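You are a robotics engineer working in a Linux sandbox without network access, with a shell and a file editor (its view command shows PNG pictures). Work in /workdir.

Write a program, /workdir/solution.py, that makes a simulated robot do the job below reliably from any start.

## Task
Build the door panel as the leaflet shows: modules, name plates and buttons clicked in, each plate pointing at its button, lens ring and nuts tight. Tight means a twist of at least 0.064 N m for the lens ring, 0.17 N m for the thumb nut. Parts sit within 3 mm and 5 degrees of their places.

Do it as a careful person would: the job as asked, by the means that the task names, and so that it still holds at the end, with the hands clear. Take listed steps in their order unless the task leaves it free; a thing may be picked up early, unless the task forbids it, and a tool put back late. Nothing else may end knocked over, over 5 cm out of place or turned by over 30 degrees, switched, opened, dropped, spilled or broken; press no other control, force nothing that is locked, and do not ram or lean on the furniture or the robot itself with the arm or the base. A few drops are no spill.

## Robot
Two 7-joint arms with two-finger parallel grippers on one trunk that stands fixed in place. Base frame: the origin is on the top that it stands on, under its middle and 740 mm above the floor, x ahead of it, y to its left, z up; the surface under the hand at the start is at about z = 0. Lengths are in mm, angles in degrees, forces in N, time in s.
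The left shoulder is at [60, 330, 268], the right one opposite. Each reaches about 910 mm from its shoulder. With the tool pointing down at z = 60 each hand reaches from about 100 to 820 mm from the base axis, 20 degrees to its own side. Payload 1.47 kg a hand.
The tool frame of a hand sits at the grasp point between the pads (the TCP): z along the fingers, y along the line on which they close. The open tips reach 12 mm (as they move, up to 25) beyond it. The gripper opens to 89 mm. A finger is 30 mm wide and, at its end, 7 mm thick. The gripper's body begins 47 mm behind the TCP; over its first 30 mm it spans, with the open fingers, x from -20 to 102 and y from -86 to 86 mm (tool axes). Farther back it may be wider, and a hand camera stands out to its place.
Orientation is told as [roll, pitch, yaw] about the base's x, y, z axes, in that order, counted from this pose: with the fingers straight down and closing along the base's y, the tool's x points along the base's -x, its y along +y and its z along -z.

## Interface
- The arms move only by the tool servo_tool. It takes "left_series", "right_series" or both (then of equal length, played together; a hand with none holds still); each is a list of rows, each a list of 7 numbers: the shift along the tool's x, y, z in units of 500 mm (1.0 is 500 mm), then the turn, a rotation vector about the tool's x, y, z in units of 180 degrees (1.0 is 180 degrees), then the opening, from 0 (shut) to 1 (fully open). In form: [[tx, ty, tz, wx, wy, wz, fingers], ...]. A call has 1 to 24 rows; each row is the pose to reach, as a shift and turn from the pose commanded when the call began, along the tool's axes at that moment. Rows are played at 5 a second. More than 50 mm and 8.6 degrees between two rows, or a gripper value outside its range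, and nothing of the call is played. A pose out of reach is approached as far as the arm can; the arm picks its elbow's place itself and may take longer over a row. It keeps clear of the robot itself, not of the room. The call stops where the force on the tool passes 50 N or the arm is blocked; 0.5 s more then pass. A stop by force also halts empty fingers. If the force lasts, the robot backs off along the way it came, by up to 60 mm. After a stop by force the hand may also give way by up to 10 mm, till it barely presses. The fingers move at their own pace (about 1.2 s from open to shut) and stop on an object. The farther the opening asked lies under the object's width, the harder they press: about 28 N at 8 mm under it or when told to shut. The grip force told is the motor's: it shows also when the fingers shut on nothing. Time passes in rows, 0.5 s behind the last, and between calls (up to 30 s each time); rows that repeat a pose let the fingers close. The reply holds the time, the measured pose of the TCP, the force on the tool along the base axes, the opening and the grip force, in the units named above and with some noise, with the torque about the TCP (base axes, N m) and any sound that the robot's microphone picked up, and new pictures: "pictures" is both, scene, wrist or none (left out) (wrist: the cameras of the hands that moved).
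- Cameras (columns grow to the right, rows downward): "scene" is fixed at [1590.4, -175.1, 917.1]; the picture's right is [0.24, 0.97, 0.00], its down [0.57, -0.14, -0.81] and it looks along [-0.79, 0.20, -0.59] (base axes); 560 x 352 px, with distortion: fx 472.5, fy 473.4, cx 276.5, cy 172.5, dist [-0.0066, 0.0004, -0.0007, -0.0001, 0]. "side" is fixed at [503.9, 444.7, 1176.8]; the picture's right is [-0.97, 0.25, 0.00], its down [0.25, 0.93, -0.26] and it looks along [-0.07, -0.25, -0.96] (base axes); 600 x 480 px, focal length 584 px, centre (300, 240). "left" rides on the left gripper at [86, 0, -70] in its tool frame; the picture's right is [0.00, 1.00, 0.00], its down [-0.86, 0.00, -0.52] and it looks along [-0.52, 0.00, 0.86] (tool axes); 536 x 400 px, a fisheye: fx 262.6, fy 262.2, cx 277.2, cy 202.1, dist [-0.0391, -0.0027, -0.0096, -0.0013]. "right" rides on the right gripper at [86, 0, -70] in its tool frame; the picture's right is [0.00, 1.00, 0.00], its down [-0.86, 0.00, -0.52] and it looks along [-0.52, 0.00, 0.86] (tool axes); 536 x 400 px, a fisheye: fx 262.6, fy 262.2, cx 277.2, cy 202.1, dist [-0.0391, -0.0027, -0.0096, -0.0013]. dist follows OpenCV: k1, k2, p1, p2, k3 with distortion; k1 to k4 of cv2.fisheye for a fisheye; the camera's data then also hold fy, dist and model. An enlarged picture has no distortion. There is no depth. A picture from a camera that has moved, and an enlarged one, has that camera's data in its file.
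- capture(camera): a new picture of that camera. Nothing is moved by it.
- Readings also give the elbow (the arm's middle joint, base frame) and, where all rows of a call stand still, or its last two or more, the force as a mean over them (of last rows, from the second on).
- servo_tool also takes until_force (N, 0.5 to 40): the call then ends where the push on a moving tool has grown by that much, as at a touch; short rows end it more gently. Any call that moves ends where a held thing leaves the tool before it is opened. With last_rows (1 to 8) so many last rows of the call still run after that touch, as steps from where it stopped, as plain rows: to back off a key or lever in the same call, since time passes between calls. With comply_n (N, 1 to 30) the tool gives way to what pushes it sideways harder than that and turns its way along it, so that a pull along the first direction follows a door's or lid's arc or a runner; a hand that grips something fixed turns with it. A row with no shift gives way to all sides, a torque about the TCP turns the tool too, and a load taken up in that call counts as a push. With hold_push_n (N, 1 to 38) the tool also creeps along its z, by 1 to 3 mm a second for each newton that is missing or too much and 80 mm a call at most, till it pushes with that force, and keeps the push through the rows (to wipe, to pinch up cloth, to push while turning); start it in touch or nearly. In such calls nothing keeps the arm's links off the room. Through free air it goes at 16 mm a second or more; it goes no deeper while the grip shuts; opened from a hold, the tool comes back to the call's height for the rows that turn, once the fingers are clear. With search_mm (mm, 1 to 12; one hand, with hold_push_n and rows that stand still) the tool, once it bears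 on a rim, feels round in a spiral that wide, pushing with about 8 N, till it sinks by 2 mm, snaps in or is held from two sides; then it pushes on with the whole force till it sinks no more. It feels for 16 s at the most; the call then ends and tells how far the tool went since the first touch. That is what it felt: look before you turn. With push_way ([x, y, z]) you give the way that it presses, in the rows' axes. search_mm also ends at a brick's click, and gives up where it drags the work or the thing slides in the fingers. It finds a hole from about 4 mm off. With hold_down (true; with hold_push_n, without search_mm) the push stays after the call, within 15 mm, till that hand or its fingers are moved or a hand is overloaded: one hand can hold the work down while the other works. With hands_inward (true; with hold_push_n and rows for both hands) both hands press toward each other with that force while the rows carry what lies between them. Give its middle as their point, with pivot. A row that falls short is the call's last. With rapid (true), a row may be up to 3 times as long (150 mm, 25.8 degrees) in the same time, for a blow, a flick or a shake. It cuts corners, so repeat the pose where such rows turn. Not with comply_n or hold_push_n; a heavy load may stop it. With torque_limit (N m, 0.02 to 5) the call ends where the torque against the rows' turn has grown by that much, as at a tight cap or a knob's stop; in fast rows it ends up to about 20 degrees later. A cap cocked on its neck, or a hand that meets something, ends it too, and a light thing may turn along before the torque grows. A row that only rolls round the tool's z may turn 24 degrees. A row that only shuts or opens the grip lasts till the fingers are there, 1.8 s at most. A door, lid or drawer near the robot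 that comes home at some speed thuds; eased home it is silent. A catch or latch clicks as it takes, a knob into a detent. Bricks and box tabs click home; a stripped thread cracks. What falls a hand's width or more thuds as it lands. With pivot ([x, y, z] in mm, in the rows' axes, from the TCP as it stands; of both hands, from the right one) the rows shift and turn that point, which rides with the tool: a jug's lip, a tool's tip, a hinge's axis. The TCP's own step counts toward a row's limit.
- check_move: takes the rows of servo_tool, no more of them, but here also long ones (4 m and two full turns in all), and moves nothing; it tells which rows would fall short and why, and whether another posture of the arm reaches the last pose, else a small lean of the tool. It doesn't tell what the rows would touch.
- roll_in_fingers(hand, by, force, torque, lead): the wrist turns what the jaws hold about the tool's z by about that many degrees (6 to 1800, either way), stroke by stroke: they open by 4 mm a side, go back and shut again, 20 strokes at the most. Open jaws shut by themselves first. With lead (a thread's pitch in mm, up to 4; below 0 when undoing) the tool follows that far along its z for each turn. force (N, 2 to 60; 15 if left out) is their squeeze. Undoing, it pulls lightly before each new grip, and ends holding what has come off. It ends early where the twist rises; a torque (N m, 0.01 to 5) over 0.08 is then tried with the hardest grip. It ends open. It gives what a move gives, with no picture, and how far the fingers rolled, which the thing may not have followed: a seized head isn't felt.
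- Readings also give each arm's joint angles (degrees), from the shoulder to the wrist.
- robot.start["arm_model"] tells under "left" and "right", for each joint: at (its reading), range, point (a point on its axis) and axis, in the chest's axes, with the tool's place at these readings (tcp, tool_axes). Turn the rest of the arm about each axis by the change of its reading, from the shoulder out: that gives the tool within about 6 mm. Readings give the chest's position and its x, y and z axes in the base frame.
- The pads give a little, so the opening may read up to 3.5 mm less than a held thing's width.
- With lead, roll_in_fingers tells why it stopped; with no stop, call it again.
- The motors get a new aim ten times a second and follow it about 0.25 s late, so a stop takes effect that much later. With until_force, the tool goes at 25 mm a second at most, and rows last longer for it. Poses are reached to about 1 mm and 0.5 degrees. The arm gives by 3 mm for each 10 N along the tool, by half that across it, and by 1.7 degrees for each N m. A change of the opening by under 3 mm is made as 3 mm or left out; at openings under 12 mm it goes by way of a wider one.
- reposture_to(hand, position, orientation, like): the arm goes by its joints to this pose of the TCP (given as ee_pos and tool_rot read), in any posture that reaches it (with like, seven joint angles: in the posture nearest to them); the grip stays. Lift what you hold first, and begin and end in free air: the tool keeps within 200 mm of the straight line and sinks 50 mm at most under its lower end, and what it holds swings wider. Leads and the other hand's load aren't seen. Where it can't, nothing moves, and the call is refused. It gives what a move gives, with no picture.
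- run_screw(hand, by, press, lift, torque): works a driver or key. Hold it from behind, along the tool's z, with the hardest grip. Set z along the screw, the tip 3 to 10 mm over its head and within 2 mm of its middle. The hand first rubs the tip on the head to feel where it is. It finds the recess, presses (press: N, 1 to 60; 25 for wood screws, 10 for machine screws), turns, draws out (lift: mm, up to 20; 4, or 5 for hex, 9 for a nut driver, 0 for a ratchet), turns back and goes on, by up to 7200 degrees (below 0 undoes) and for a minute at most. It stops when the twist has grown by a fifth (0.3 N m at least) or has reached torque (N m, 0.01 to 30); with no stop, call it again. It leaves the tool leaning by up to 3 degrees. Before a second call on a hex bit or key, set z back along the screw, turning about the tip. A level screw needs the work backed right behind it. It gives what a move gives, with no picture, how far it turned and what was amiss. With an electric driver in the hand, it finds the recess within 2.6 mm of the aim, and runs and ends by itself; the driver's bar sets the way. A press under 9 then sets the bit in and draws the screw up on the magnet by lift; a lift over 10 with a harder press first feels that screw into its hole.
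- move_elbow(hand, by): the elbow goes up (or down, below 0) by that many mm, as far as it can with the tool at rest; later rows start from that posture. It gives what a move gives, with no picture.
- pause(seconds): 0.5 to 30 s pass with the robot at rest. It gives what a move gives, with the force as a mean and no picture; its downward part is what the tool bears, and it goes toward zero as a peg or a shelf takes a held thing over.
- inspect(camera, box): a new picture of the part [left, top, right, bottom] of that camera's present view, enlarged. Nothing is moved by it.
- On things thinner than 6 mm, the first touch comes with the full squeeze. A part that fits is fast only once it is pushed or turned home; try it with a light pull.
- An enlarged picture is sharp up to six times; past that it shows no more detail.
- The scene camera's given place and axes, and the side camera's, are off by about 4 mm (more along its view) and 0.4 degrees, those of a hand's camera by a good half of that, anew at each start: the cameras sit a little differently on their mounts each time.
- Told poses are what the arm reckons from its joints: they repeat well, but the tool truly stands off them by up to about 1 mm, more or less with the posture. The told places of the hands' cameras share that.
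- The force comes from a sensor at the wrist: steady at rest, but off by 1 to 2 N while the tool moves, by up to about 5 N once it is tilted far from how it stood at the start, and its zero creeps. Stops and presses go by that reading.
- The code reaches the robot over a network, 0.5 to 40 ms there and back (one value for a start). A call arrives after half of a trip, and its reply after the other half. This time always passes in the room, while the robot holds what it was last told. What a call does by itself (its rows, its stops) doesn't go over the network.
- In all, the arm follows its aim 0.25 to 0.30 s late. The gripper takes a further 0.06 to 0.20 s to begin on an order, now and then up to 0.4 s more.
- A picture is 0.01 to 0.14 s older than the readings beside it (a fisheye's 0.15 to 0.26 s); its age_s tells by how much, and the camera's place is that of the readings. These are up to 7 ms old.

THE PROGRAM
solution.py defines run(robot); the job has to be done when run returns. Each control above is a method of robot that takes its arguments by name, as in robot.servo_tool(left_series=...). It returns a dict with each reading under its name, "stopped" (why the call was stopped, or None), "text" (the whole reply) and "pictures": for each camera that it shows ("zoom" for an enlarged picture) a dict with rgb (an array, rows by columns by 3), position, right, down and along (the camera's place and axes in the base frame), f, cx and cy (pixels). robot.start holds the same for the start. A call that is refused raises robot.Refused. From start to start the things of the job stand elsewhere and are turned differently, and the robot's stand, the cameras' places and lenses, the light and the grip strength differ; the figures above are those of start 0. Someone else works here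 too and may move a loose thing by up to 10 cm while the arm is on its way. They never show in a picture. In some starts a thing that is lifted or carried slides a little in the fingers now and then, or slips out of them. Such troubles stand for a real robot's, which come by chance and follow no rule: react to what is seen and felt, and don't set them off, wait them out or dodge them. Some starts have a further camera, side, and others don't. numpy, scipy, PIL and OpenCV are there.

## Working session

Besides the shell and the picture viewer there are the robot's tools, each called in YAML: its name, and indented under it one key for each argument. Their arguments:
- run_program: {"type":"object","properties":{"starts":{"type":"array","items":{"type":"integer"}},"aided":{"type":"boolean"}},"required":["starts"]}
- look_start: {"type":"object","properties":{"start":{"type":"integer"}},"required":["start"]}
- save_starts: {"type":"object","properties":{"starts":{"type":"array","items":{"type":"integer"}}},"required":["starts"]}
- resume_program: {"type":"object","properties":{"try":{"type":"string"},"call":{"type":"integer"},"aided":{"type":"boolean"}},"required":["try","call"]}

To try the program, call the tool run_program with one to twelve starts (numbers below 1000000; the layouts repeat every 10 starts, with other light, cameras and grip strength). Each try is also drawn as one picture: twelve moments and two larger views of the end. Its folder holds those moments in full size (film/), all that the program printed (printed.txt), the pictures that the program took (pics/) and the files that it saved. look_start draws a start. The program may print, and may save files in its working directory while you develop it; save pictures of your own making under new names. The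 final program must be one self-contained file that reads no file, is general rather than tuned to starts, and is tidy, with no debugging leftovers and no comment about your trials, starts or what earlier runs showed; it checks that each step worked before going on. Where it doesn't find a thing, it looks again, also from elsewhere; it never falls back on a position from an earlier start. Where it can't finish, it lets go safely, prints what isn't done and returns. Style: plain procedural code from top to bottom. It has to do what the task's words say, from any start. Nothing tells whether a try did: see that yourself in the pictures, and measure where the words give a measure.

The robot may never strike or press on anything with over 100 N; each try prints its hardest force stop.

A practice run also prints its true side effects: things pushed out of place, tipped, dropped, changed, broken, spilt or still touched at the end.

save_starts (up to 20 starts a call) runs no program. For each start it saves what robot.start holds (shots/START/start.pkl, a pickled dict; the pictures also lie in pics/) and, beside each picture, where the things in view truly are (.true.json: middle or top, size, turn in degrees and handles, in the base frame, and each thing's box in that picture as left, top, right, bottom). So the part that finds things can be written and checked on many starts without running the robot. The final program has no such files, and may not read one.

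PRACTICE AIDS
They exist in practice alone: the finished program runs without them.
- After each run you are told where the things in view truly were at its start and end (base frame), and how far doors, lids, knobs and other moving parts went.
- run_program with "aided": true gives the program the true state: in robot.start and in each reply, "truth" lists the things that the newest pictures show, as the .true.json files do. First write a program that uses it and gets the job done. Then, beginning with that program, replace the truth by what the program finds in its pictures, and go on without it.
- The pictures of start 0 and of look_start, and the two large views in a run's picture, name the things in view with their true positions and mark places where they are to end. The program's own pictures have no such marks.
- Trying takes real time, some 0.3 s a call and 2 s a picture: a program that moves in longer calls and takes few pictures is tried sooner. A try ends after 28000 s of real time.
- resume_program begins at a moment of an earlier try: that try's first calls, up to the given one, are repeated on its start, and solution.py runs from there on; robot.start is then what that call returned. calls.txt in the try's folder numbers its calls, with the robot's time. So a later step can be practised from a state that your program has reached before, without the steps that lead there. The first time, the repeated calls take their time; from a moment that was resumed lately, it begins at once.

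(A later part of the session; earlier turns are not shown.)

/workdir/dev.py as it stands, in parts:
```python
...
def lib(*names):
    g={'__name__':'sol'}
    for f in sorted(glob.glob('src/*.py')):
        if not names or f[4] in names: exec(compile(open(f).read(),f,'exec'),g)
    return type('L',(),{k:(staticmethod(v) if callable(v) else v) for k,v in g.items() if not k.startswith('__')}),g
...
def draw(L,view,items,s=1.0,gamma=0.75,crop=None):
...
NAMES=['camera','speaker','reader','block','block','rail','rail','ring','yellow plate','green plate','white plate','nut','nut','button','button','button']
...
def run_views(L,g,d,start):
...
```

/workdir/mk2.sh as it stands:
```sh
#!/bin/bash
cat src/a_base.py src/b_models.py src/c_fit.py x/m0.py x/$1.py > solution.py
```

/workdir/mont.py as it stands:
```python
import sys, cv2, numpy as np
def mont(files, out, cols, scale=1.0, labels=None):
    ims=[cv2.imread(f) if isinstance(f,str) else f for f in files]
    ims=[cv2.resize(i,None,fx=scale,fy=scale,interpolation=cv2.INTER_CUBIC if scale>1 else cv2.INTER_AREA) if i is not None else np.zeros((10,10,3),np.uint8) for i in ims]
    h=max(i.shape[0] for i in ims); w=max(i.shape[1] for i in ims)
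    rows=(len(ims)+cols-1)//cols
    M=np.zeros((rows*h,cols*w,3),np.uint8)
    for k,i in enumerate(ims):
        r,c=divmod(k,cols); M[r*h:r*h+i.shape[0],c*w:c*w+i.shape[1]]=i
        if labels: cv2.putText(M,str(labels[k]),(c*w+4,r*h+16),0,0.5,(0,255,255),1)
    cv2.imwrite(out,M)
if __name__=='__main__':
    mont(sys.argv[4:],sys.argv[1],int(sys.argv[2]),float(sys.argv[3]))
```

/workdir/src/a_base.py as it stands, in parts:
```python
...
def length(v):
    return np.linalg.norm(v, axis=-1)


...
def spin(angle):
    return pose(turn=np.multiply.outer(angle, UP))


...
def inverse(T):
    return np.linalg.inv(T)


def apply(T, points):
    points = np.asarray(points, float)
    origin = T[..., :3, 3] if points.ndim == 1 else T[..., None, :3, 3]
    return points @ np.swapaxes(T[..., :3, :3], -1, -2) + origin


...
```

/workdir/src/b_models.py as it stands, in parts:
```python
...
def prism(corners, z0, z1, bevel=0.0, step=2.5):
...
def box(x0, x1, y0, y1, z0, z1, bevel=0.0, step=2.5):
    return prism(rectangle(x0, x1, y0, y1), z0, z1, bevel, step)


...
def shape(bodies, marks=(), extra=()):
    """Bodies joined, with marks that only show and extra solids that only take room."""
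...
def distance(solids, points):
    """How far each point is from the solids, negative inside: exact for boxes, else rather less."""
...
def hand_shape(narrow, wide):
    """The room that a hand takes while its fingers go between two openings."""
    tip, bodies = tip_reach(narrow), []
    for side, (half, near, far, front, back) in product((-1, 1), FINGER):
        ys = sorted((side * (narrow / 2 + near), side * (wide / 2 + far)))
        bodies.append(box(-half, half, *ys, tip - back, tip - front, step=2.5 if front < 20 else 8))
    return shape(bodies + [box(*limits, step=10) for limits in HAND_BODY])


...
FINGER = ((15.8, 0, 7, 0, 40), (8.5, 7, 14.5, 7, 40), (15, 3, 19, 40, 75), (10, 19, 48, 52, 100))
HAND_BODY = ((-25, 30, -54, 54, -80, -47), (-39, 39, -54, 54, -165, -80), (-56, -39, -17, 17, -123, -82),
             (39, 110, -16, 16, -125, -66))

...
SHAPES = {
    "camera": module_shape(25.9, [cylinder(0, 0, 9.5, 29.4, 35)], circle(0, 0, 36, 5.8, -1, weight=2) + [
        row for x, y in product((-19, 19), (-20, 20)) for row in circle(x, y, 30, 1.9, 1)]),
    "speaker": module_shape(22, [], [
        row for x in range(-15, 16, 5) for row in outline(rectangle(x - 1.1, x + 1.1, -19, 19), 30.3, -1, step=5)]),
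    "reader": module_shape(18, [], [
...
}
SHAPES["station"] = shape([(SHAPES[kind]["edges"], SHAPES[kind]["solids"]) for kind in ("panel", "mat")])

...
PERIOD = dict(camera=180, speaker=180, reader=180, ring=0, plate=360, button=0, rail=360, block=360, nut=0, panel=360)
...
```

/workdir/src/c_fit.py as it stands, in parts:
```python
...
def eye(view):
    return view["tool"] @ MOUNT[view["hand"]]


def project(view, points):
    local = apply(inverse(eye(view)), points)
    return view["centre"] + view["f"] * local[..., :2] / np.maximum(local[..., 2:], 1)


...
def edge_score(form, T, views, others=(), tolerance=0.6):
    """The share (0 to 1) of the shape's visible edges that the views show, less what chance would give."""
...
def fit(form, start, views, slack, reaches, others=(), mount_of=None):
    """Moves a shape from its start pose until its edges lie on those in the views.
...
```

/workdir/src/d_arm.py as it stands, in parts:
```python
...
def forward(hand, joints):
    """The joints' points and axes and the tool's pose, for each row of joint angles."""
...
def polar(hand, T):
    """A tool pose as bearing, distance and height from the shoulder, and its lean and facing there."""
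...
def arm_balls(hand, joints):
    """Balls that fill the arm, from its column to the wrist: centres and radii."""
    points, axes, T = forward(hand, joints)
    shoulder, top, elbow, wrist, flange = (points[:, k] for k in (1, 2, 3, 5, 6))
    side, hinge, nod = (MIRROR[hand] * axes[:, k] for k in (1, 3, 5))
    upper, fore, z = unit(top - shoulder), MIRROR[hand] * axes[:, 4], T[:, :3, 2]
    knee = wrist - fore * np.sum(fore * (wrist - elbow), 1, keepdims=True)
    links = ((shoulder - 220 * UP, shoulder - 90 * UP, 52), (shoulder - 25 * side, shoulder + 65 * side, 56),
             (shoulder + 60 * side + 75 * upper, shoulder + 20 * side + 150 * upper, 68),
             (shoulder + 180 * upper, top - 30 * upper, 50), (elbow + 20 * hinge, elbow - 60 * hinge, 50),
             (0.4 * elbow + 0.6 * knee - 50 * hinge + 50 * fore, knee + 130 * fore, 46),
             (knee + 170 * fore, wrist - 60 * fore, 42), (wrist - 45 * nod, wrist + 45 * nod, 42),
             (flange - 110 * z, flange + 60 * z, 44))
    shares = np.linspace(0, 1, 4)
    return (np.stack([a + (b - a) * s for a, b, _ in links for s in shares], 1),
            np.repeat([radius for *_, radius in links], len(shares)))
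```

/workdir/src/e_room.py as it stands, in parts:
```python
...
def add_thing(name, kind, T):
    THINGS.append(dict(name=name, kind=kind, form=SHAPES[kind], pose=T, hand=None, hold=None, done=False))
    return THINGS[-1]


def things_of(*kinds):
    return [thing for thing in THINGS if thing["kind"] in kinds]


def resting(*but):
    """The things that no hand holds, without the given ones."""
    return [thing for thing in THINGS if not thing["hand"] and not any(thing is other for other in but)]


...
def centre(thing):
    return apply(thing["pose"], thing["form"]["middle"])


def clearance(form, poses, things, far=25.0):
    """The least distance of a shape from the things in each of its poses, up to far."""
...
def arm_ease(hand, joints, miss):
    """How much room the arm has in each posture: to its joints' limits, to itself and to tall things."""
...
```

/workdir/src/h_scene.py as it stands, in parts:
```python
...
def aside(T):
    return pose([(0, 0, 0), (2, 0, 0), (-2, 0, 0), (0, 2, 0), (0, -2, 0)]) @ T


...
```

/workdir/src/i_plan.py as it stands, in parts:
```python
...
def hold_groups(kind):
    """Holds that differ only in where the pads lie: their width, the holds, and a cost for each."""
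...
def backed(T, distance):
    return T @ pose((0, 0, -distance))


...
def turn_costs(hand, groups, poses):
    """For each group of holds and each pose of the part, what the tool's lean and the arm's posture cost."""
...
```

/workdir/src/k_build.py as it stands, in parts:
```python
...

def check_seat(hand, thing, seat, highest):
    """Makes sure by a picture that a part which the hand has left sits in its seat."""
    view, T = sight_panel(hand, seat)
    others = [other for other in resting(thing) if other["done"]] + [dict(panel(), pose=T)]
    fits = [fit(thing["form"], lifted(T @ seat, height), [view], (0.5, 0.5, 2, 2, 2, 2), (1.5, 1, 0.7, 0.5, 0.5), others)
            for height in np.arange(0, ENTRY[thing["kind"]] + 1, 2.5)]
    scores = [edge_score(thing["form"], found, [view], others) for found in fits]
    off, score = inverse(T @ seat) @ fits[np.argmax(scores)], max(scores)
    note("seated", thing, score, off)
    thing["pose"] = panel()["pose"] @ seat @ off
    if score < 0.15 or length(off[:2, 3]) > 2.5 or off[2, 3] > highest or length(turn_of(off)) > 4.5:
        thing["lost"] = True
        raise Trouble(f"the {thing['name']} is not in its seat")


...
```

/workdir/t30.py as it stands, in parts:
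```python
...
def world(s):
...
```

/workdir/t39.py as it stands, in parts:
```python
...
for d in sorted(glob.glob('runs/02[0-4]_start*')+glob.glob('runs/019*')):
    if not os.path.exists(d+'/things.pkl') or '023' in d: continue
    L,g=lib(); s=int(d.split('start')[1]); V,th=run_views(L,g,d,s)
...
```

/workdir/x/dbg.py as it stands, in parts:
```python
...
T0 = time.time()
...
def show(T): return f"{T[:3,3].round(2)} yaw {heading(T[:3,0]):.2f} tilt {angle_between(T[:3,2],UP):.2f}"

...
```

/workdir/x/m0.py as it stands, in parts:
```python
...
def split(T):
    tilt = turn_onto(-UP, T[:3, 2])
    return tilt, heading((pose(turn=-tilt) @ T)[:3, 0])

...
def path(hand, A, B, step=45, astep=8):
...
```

```bash
cd /workdir; cat > t40.py <<'E'
from dev import *
np.set_printoptions(suppress=True,linewidth=200)
L,g=lib(); V,th=run_views(L,g,'runs/025_start56',56)
for t in th:
    if t['kind'] in('leaflet','panel','mat'): L.add_thing(t['name'],t['kind'],t['pose'])
lf=L.things_of('leaflet')[0]
print(L.apply(lf['pose'],lf['form']['corners']).round())
for q in ([164.3, -54.6, -139.3, 63.9, -33.8, 72.5, -93.0],[155.1, -66.5, -113.5, 62.5, -58.9, 81.8, -84.8],[138.5, -22.5, -111.6, 123.3, -26.5, 51.3, 87.5]):
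    q=np.array([q]); b,r=L.arm_balls('right',q); d=L.distance(lf['form']['solids'],L.apply(L.inverse(lf['pose']),b))[0]-r
    print(q,L.forward('right',q)[2][0,:3,3].round(),L.arm_ease('right',q,np.zeros(1)).round()); print(d.reshape(-1,4).round()[2:8].tolist()); k=np.argmin(d); print(k,b[0,k].round(),L.apply(L.inverse(lf['pose']),b[0,k]).round())
    print(L.forward('right',q)[0][0].round().tolist())
E
python3 t40.py; ls runs/025_start56/film
```

```text
[[ 425. -333.    4.]
 [ 130.  -34.    2.]
 [  22. -139.  264.]
 [ 317. -438.  265.]
 [ 427. -331.    5.]
 [ 132.  -32.    3.]
 [  24. -137.  265.]
 [ 319. -436.  267.]
 [ 426. -332.    0.]
 [ 131.  -33.   -2.]
 [  -5. -167.   -1.]
 [ 290. -466.    0.]
 [ 426. -332.    4.]
 [ 131.  -33.    2.]
 [  -5. -167.    3.]
 [ 290. -466.    4.]]
[[ 164.3  -54.6 -139.3   63.9  -33.8   72.5  -93. ]] [ 729. -248.  117.] [6.]
[[69.0, 55.0, 46.0, 42.0], [62.0, 74.0, 89.0, 104.0], [111.0, 93.0, 75.0, 59.0], [109.0, 134.0, 161.0, 190.0], [216.0, 240.0, 266.0, 292.0], [336.0, 334.0, 334.0, 337.0]]
4 [  67. -306.  268.] [ 60. 348. -75.]
[[60.0, -330.0, 268.0], [60.0, -330.0, 268.0], [290.0, -395.0, 438.0], [321.0, -368.0, 405.0], [658.0, -277.0, 364.0], [658.0, -277.0, 364.0], [729.0, -248.0, 267.0]]
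[[ 155.1  -66.5 -113.5   62.5  -58.9   81.8  -84.8]] [ 730. -249.  111.] [-1.]
[[75.0, 58.0, 43.0, 32.0], [39.0, 44.0, 51.0, 59.0], [71.0, 48.0, 25.0, 3.0], [68.0, 98.0, 129.0, 161.0], [195.0, 224.0, 254.0, 284.0], [341.0, 335.0, 330.0, 328.0]]
19 [ 341. -434.  315.] [-224.  335.   39.]
[[60.0, -330.0, 268.0], [60.0, -330.0, 268.0], [304.0, -443.0, 385.0], [332.0, -403.0, 366.0], [662.0, -286.0, 358.0], [662.0, -286.0, 358.0], [729.0, -248.0, 261.0]]
[[ 138.5  -22.5 -111.6  123.3  -26.5   51.3   87.5]] [ 495. -140.  124.] [22.]
[[112.0, 111.0, 113.0, 120.0], [148.0, 170.0, 192.0, 215.0], [226.0, 218.0, 210.0, 203.0], [202.0, 200.0, 202.0, 208.0], [203.0, 200.0, 203.0, 212.0], [232.0, 233.0, 234.0, 235.0]]
4 [  77. -311.  268.] [ 49. 346. -72.]
[[60.0, -330.0, 268.0], [60.0, -330.0, 268.0], [144.0, -404.0, 539.0], [190.0, -380.0, 531.0], [441.0, -193.0, 371.0], [441.0, -193.0, 371.0], [496.0, -141.0, 274.0]]
00_0s.png
01_36s.png
02_66s.png
03_102s.png
04_147s.png
05_237s.png
06_326s.png
07_500s.png
08_698s.png
09_963s.png
10_1078s.png
11_1245s.png
```

```bash
cd /workdir; sed -i "s/or '023' in d: continue/or '023' in d or d[-2:] in('30','33'): continue/" t39.py; python3 t39.py 2>&1 | tail -30
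```

```text
31 0 2 [[0.57, 0.37], [0.57, 0.32], [0.58, 0.33]]
31 0 2 [[0.62, 0.5], [0.6, 0.41], [0.6, 0.38]]
32 0 1 [[0.53, 0.42], [0.53, 0.34], [0.53, 0.3]]
32 0 2 [[0.46, 0.48], [0.55, 0.46], [0.57, 0.46]]
34 0 1 [[0.6, 0.42], [0.59, 0.34], [0.59, 0.3]]
34 16 2 [[0.25, 0.15], [0.26, 0.11], [0.26, 0.12]]
36 0 2 [[0.41, 0.31], [0.48, 0.34], [0.52, 0.35]]
36 0 2 [[0.48, 0.3], [0.51, 0.33], [0.53, 0.34]]
37 0 1 [[0.57, 0.4], [0.6, 0.36], [0.61, 0.35]]
37 0 2 [[0.54, 0.25], [0.54, 0.25], [0.54, 0.28]]
39 no views
39 7 2 [[0.49, 0.43], [0.48, 0.36], [0.49, 0.35]]
46 0 2 [[0.42, 0.31], [0.46, 0.32], [0.49, 0.33]]
46 0 2 [[0.45, 0.32], [0.46, 0.32], [0.48, 0.34]]
42 0 1 [[0.48, 0.4], [0.47, 0.32], [0.46, 0.28]]
42 0 2 [[0.45, 0.46], [0.51, 0.43], [0.51, 0.41]]
56 0 2 [[0.38, 0.28], [0.38, 0.28], [0.4, 0.27]]
56 0 2 [[0.45, 0.3], [0.46, 0.27], [0.46, 0.27]]
```

```bash
cd /workdir; ls runs/020_start30 runs/020_start33 runs/017_start35/pics | head -60; tail -5 runs/020_start30/printed.txt runs/020_start33/printed.txt | cut -c1-200; cat mont.py; python3 - <<'E'
import cv2,numpy as np,glob
ims=[]
for s in (5,8):
    a=cv2.imread(glob.glob(f'/workdir/shots/{s}/pics/*scene.png')[0]); a=cv2.resize(a[40:300,80:480],None,fx=2,fy=2,interpolation=cv2.INTER_CUBIC); ims.append(a)
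cv2.imwrite('/workdir/v/a.png',np.hstack(ims))
E
```

```text
runs/017_start35/pics:
000_left.json
000_left.png
000_right.json
000_right.png
000_scene.json
000_scene.png
000_side.json
000_side.png
009_zoom.json
009_zoom.png
012_zoom.json
012_zoom.png
017_zoom.json
017_zoom.png
020_zoom.json
020_zoom.png
023_zoom.json
023_zoom.png
028_zoom.json
028_zoom.png
031_zoom.json
031_zoom.png
035_zoom.json
035_zoom.png
041_zoom.json
041_zoom.png
045_zoom.json
045_zoom.png
048_zoom.json
048_zoom.png
052_zoom.json
052_zoom.png
055_zoom.json
055_zoom.png
059_zoom.json
059_zoom.png
062_zoom.json
062_zoom.png
065_zoom.json
065_zoom.png

runs/020_start30:
calls.txt
film
film.png
pics
printed.txt
shots.pkl
solution.py
things.pkl

runs/020_start33:
calls.txt
film
film.png
pics
printed.txt
shots.pkl
solution.py
import sys, cv2, numpy as np
def mont(files, out, cols, scale=1.0, labels=None):
    ims=[cv2.imread(f) if isinstance(f,str) else f for f in files]
    ims=[cv2.resize(i,None,fx=scale,fy=scale,interpolation=cv2.INTER_CUBIC if scale>1 else cv2.INTER_AREA) if i is not None else np.zeros((10,10,3),np.uint8) for i in ims]
    h=max(i.shape[0] for i in ims); w=max(i.shape[1] for i in ims)
    rows=(len(ims)+cols-1)//cols
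    M=np.zeros((rows*h,cols*w,3),np.uint8)
    for k,i in enumerate(ims):
        r,c=divmod(k,cols); M[r*h:r*h+i.shape[0],c*w:c*w+i.shape[1]]=i
        if labels: cv2.putText(M,str(labels[k]),(c*w+4,r*h+16),0,0.5,(0,255,255),1)
    cv2.imwrite(out,M)
if __name__=='__main__':
    mont(sys.argv[4:],sys.argv[1],int(sys.argv[2]),float(sys.argv[3]))tail: option used in invalid context -- 5
```

View /workdir/v/a.png

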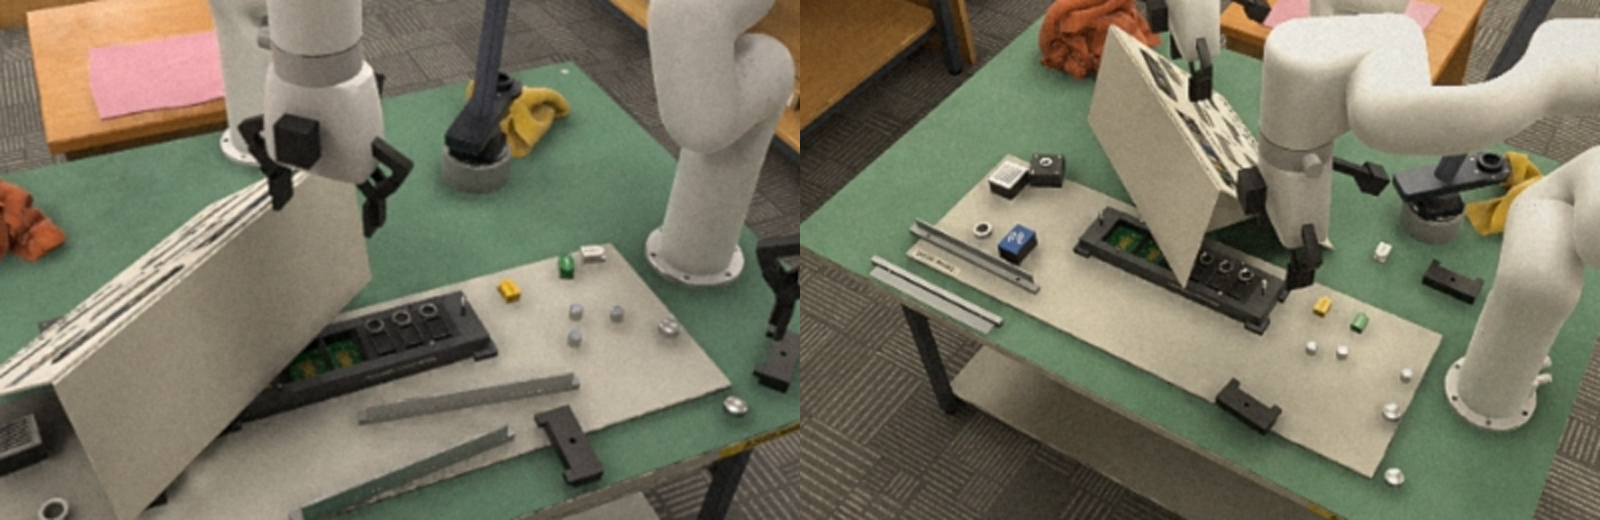

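```bash
cd /workdir; python3 - <<'E'
def sub(f,a,b):
    s=open(f).read(); assert s.count(a)==1,(f,a,s.count(a)); open(f,'w').write(s.replace(a,b))
sub('src/b_models.py','''SHAPES["station"] = ''','''# A rail's long edges look much the same either way round: its ends and holes have to tell.
SHAPES["rail"]["edges"][:, 14] = np.where(np.abs(SHAPES["rail"]["edges"][:, 3]) > 0.999, 0.3, 2.5)
SHAPES["station"] = ''')
sub('src/d_arm.py','(elbow + 20 * hinge, elbow - 60 * hinge, 50),','(elbow + 20 * hinge, elbow - 65 * hinge, 62),')
sub('src/d_arm.py','knee + 130 * fore, 46),','knee + 130 * fore, 50),')
E
cat > t41.py <<'E'
from dev import *
import sys
np.set_printoptions(suppress=True,linewidth=200)
d=sys.argv[1]; L,g=lib(); V,th=run_views(L,g,d,int(d.split('start')[1])); ims=[]
for v in V:
    tag=v['tag'].split('<')[0]
    if tag not in('confirm','measure') and 'check_seat' not in v['tag']: continue
    E=L.eye(v); c=[(L.length(L.project(v,L.apply(T,L.SHAPES[k]['middle'])[None])[0]-268),n,k,T) for n,k,T,h in v['things'] if n in NAMES and (h or tag!='measure')]
    _,n,k,T=min(c,key=lambda c:c[0])
    if L.PERIOD[k]!=360: continue
    f=L.SHAPES[k]; r=[]
    for T0 in(T,T@L.spin(180)):
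        plumb=np.arange(3)==2; slack=np.r_[np.where(plumb,.3,3),np.where(plumb,8,.5)] if tag=='confirm' else (1,1,1,2,2,2)
        F=[L.fit(f,A,[v],slack,(2,1.5,1,.7,.5,.5)) for A in L.aside(T0)]; S=[L.edge_score(f,A,[v]) for A in F]; r.append(round(max(S),2))
        if T0 is T and k=='plate' or k=='rail' and T0 is T: ims.append(cv2.resize(draw(L,v,[(f,F[np.argmax(S)])],1,crop=536 if k=='rail' else 240),(300,300)))
    print(v['time'],tag,n,r)
mont(ims,'v/a.png',5)
E
python3 t41.py runs/025_start56
```

```text
487.4 confirm white plate [np.float64(0.55), np.float64(0.32)]
501.0 measure white plate [np.float64(0.5), np.float64(0.27)]
518.2 sight_panel white plate [np.float64(0.41), np.float64(0.21)]
528.5 confirm yellow plate [np.float64(0.52), np.float64(0.28)]
537.2 measure yellow plate [np.float64(0.51), np.float64(0.26)]
547.2 sight_panel yellow plate [np.float64(0.41), np.float64(0.21)]
560.0 confirm green plate [np.float64(0.59), np.float64(0.35)]
571.6 measure green plate [np.float64(0.44), np.float64(0.25)]
581.2 sight_panel green plate [np.float64(0.34), np.float64(0.23)]
744.6 confirm rail [np.float64(0.47), np.float64(0.42)]
753.8 measure rail [np.float64(0.39), np.float64(0.34)]
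766.5 sight_panel rail [np.float64(0.63), np.float64(0.54)]
777.9 confirm rail [np.float64(0.52), np.float64(0.46)]
788.4 measure rail [np.float64(0.58), np.float64(0.41)]
813.9 sight_panel rail [np.float64(0.48), np.float64(0.36)]
821.8 confirm block [np.float64(0.56), np.float64(0.45)]
832.2 measure block [np.float64(0.47), np.float64(0.42)]
844.7 sight_panel block [np.float64(0.35), np.float64(0.29)]
849.0 confirm block [np.float64(0.54), np.float64(0.44)]
860.0 measure block [np.float64(0.56), np.float64(0.5)]
871.9 sight_panel block [np.float64(0.36), np.float64(0.31)]
1241.6 sight_panel block [np.float64(0.32), np.float64(0.22)]
```

```bash
cd /workdir; cat t30.py; cat > t42.py <<'E'
from t30 import *
L,g=world(0); t=[t for t in L.THINGS if t['name']=='green plate'][0]
print(show(L,t['pose']), L.apply(L.inverse(L.things_of('leaflet')[0]['pose']),L.centre(t)).round(), show(L,L.things_of('leaflet')[0]['pose']))
groups=[x for x in L.hold_groups('plate') if len(x['cost'])]
for h in L.HANDS:
    c=L.turn_costs(h,groups,t['pose'][None])[:,0]
    for k in np.argsort(c)[:12]:
        if c[k]==np.inf: break
        G=groups[k]; out={}
        for o in L.resting(t):
            r=np.min([L.clearance(L.hand_shape(G['width'],G['width']+10),L.backed(t['pose']@G['holds'],d),[o],20) for d in(0,15,30)],0)
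            if r.min()<4: out[o['name']]=(round(r.min(),1),round(r.max(),1))
        print(h,k,G['width'],round(c[k],1),L.polar(h,t['pose']@G['holds'][0]).round(),{a:list(map(float,b)) for a,b in out.items()})
E
python3 t42.py
```

```text
# offline planning through the whole job, from truth-like poses
from dev import *
import sys,time,os
VERB=os.environ.get('V')
np.set_printoptions(suppress=True,linewidth=200)
def world(s):
    L,g=lib(); S=pickle.load(open(f'shots/{s%10}/start.pkl','rb'))
    class R: pass
    R.start=S; g['begin'](R); lf,P=pickle.load(open('scene0.pkl','rb'))[30+s%10]
    L.add_thing('leaflet','leaflet',lf); L.add_thing('panel','panel',P); L.add_thing('mat','mat',P)
    known={31:'019',32:'020',34:'020',36:'020',37:'020',39:'020'}.get(30+s%10)
    th=pickle.load(open(f'runs/{known}_start{30+s%10}/things.pkl','rb'))[0] if known else []
    for x in layout(s):
        name=KIND[x['name'].split()[0]]; kind=name.split()[-1]; form=L.SHAPES[kind]; c=np.array(x['centre'])
        T=L.pose(c)@L.spin(x['yaw'])@L.pose(-form['middle'])
        if x['tilt']>2:
            seen=[T for n,k,T in th if n==name and L.length(L.apply(T,form['middle'])-c)<4]
            if seen: T=seen[0]
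            elif x['tilt']<45: T=L.propped(form,T)
            elif kind=='rail': T=L.pose(c)@L.spin(x['yaw'])@L.pose(turn=(-90,0,0))@L.pose(-form['middle'])
            elif kind=='plate': T=L.pose(c)@L.spin(x['yaw']-90)@L.pose(turn=(0,90,0))@L.pose(-form['middle'])
        T=L.lifted(T,-min(L.clearance(form,T[None],[t])[0] for t in L.things_of('table','mat')))
        L.add_thing(name,kind,T)
    return L,g
if __name__=='__main__':
  for s in map(int,sys.argv[1:]):
    L,g=world(s); P=L.panel()['pose']; pose,spin=L.pose,L.spin
    if s%10 in(5,8): L.THINGS[:]=[t for t in L.THINGS if t['kind']!='leaflet']
    steps=[(k,[pose((x,0,12))],3) for k,x in L.BAYS.items()]+[('ring',[pose((-101,0,42))],1)]+[(c+' plate',[pose((x,L.PLATE_Y,30))],1) for c,x in L.ROWS.items()]
    two=lambda T:[T,spin(180)@T]
    steps+=[('button',[pose((x,L.BUTTON_Y,30))],1) for x in L.ROWS.values()]+[('rail',two(pose((0,35,30))),0)]*2+[('block',two(pose((144,0,30))),4)]*2+[('nut',two(pose((144,0,50))),0)]*2
    print('==',s); T00=time.time()
    for name,seats,rest in steps:
        kind=name.split()[-1]; t0=time.time()
        seats=[P@S for S in seats if not any(t['done'] and t['kind']==kind and L.length(t['pose'][:3,3]-(P@S)[:3,3])<3 for t in L.THINGS)]
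        goals=np.concatenate([L.alike(kind,L.lifted(S,rest)) for S in seats])
        ths=[t for t in L.THINGS if t['name']==name and not t['done']]
        def say(tag,p):
            A,B=p['start']@p['hold'],p['goal']@p['hold']; h=p['hand']; tip=L.apply(p['hold'],(0,0,L.tip_reach(p['width'])))
            if VERB or tag or p['cost']>4 or abs(L.best_posture(h,A[None])[0][0,2])>90: print(f"{tag}{name:12} {h[0]} c{p['cost']:.1f} w{p['width']} tip{tip.round(1)} A{L.polar(h,A).round().astype(int)} q3 {L.best_posture(h,A[None])[0][0,2]:.0f} B{L.polar(h,B).round().astype(int)[3:]} {time.time()-t0:.1f}s")
        for rep in range(3):
            plans=[]
            for t in ths:
                p=L.plan_move(t,goals,0,coaxial=kind in('ring','nut'),worst=7 if rep==0 else 14)
                if p: plans.append(p)
                if p and p['cost']<3: break
            if plans: break
            t=ths[0]; p=L.plan_set_down(t)
            if not p: break
            say('SET ',p); t['pose']=L.lifted(p['goal'],-min(L.clearance(t['form'],p['goal'][None],[o])[0] for o in L.things_of('table','mat')))
        if plans:
            p=min(plans,key=lambda p:p['cost']); t=p['thing']; say('',p); t.update(pose=L.lifted(p['goal'],-rest),done=True)
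        else: print(name,'NONE',[L.centre(t).round() for t in ths],f"{time.time()-t0:.1f}s"); ths[0].update(pose=seats[0],done=True)
    print('  time',round(time.time()-T00))
[85.  6.  0.] yaw 23.00 tilt 0.00 [267.  42. -74.] [ 305.95 -166.94    6.6 ] yaw 124.34 tilt 59.94
left 95 30 2.0 [-86. 326.  39. -14.  -5. 109.] {'table': [-15.8, 10.3], 'trunk': [-2.8, 20.0], 'leaflet': [-9.8, -3.2]}
left 49 30 2.1 [-82. 319.  31. -14.  -4. -75.] {'table': [-15.8, 10.3], 'trunk': [-6.5, 18.5], 'leaflet': [-9.8, -3.2]}
left 94 30 2.5 [-85. 324.  39. -29.  -9. 108.] {'table': [-21.0, 8.7], 'trunk': [-0.6, 20.0], 'leaflet': [-9.8, -6.5]}
left 93 30 3.7 [-84. 321.  36. -43. -13. 107.] {'table': [-26.7, 4.8], 'trunk': [-0.2, 20.0], 'leaflet': [-9.9, -7.9], 'mat': [-8.9, 10.5]}
left 50 30 3.8 [-82. 318.  24. -29.  -8. -75.] {'table': [-21.0, 8.7], 'trunk': [-0.6, 20.0], 'leaflet': [-9.8, -5.6]}
left 51 30 5.6 [-81. 318.  16. -44. -11. -76.] {'table': [-24.6, 6.9], 'trunk': [-0.2, 20.0], 'leaflet': [-9.9, -6.5]}
right 95 30 1.5 [ 86. 335.  39.  13.   7. -63.] {'table': [-15.8, 10.3], 'trunk': [-2.8, 20.0], 'leaflet': [-9.8, -3.2]}
right 94 30 2.5 [ 85. 339.  39.  27.  14. -62.] {'table': [-21.0, 8.7], 'trunk': [-0.6, 20.0], 'leaflet': [-9.8, -6.5]}
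right 49 30 2.7 [ 83. 346.  31.  13.   7. 120.] {'table': [-15.8, 10.3], 'trunk': [-6.5, 18.5], 'leaflet': [-9.8, -3.2]}
right 93 30 3.7 [ 84. 342.  36.  39.  22. -61.] {'table': [-26.7, 4.8], 'trunk': [-0.2, 20.0], 'leaflet': [-9.9, -7.9], 'mat': [-8.9, 10.5]}
right 50 30 4.3 [ 82. 348.  24.  26.  15. 121.] {'table': [-21.0, 8.7], 'trunk': [-0.6, 20.0], 'leaflet': [-9.8, -5.6]}
right 51 30 5.5 [ 82. 350.  16.  39.  23. 121.] {'table': [-24.6, 6.9], 'trunk': [-0.2, 20.0], 'leaflet': [-9.9, -6.5]}
```

```bash
cd /workdir; python3 - <<'E'
def sub(f,a,b):
    s=open(f).read(); assert s.count(a)==1,(f,a,s.count(a)); open(f,'w').write(s.replace(a,b))
sub('src/b_models.py','''    return shape(bodies + [box(*limits, step=10) for limits in HAND_BODY])''','''    return shape(bodies + [box(*limits, step=10) for limits in HAND_BODY] + [prism(HAND_SECTION, -165, -80, step=10)])''')
sub('src/b_models.py','''HAND_BODY = ((-25, 30, -54, 54, -80, -47), (-39, 39, -54, 54, -165, -80), (-56, -39, -17, 17, -123, -82),
             (39, 110, -16, 16, -125, -66))''','''HAND_BODY = ((-25, 30, -54, 54, -80, -47), (-56, -39, -17, 17, -123, -82), (39, 110, -16, 16, -125, -66))
HAND_SECTION = [(39, -32), (39, 32), (18, 54), (-18, 54), (-39, 32), (-39, -32), (-18, -54), (18, -54)]''')
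E
python3 t42.py; python3 - <<'E'
import cv2,numpy as np,glob
ims=[]
for f in ['start0/pics/000_side.png','start0/pics/000_scene.png','runs/025_start56/film/03_102s.png','runs/025_start56/film/10_1078s.png']:
    a=cv2.imread('/workdir/'+f); print(a.shape); ims.append(a)
import sys; sys.path.insert(0,'/workdir')
from mont import mont
mont(ims,'/workdir/v/a.png',2,1.3)
E
```

```text
[85.  6.  0.] yaw 23.00 tilt 0.00 [267.  42. -74.] [ 305.95 -166.94    6.6 ] yaw 124.34 tilt 59.94
left 95 30 2.0 [-86. 326.  39. -14.  -5. 109.] {'table': [-15.8, 10.3], 'trunk': [-2.8, 20.0], 'leaflet': [-9.8, -2.7]}
left 49 30 2.1 [-82. 319.  31. -14.  -4. -75.] {'table': [-15.8, 10.3], 'trunk': [-6.5, 18.5], 'leaflet': [-9.8, -1.5]}
left 94 30 2.5 [-85. 324.  39. -29.  -9. 108.] {'table': [-21.0, 8.7], 'trunk': [-0.6, 20.0], 'leaflet': [-9.8, -6.5]}
left 93 30 3.7 [-84. 321.  36. -43. -13. 107.] {'table': [-26.7, 4.8], 'trunk': [-0.2, 20.0], 'leaflet': [-9.9, -7.9], 'mat': [-8.9, 10.5]}
left 50 30 3.8 [-82. 318.  24. -29.  -8. -75.] {'table': [-21.0, 8.7], 'trunk': [-0.6, 20.0], 'leaflet': [-9.8, -5.6]}
left 51 30 5.6 [-81. 318.  16. -44. -11. -76.] {'table': [-24.6, 6.9], 'trunk': [-0.2, 20.0], 'leaflet': [-9.9, -6.5]}
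right 95 30 1.5 [ 86. 335.  39.  13.   7. -63.] {'table': [-15.8, 10.3], 'trunk': [-2.8, 20.0], 'leaflet': [-9.8, -2.7]}
right 94 30 2.5 [ 85. 339.  39.  27.  14. -62.] {'table': [-21.0, 8.7], 'trunk': [-0.6, 20.0], 'leaflet': [-9.8, -6.5]}
right 49 30 2.7 [ 83. 346.  31.  13.   7. 120.] {'table': [-15.8, 10.3], 'trunk': [-6.5, 18.5], 'leaflet': [-9.8, -1.5]}
right 93 30 3.7 [ 84. 342.  36.  39.  22. -61.] {'table': [-26.7, 4.8], 'trunk': [-0.2, 20.0], 'leaflet': [-9.9, -7.9], 'mat': [-8.9, 10.5]}
right 50 30 4.3 [ 82. 348.  24.  26.  15. 121.] {'table': [-21.0, 8.7], 'trunk': [-0.6, 20.0], 'leaflet': [-9.8, -5.6]}
right 51 30 5.5 [ 82. 350.  16.  39.  23. 121.] {'table': [-24.6, 6.9], 'trunk': [-0.2, 20.0], 'leaflet': [-9.9, -6.5]}
(480, 600, 3)
(352, 560, 3)
(400, 640, 3)
(400, 640, 3)
```

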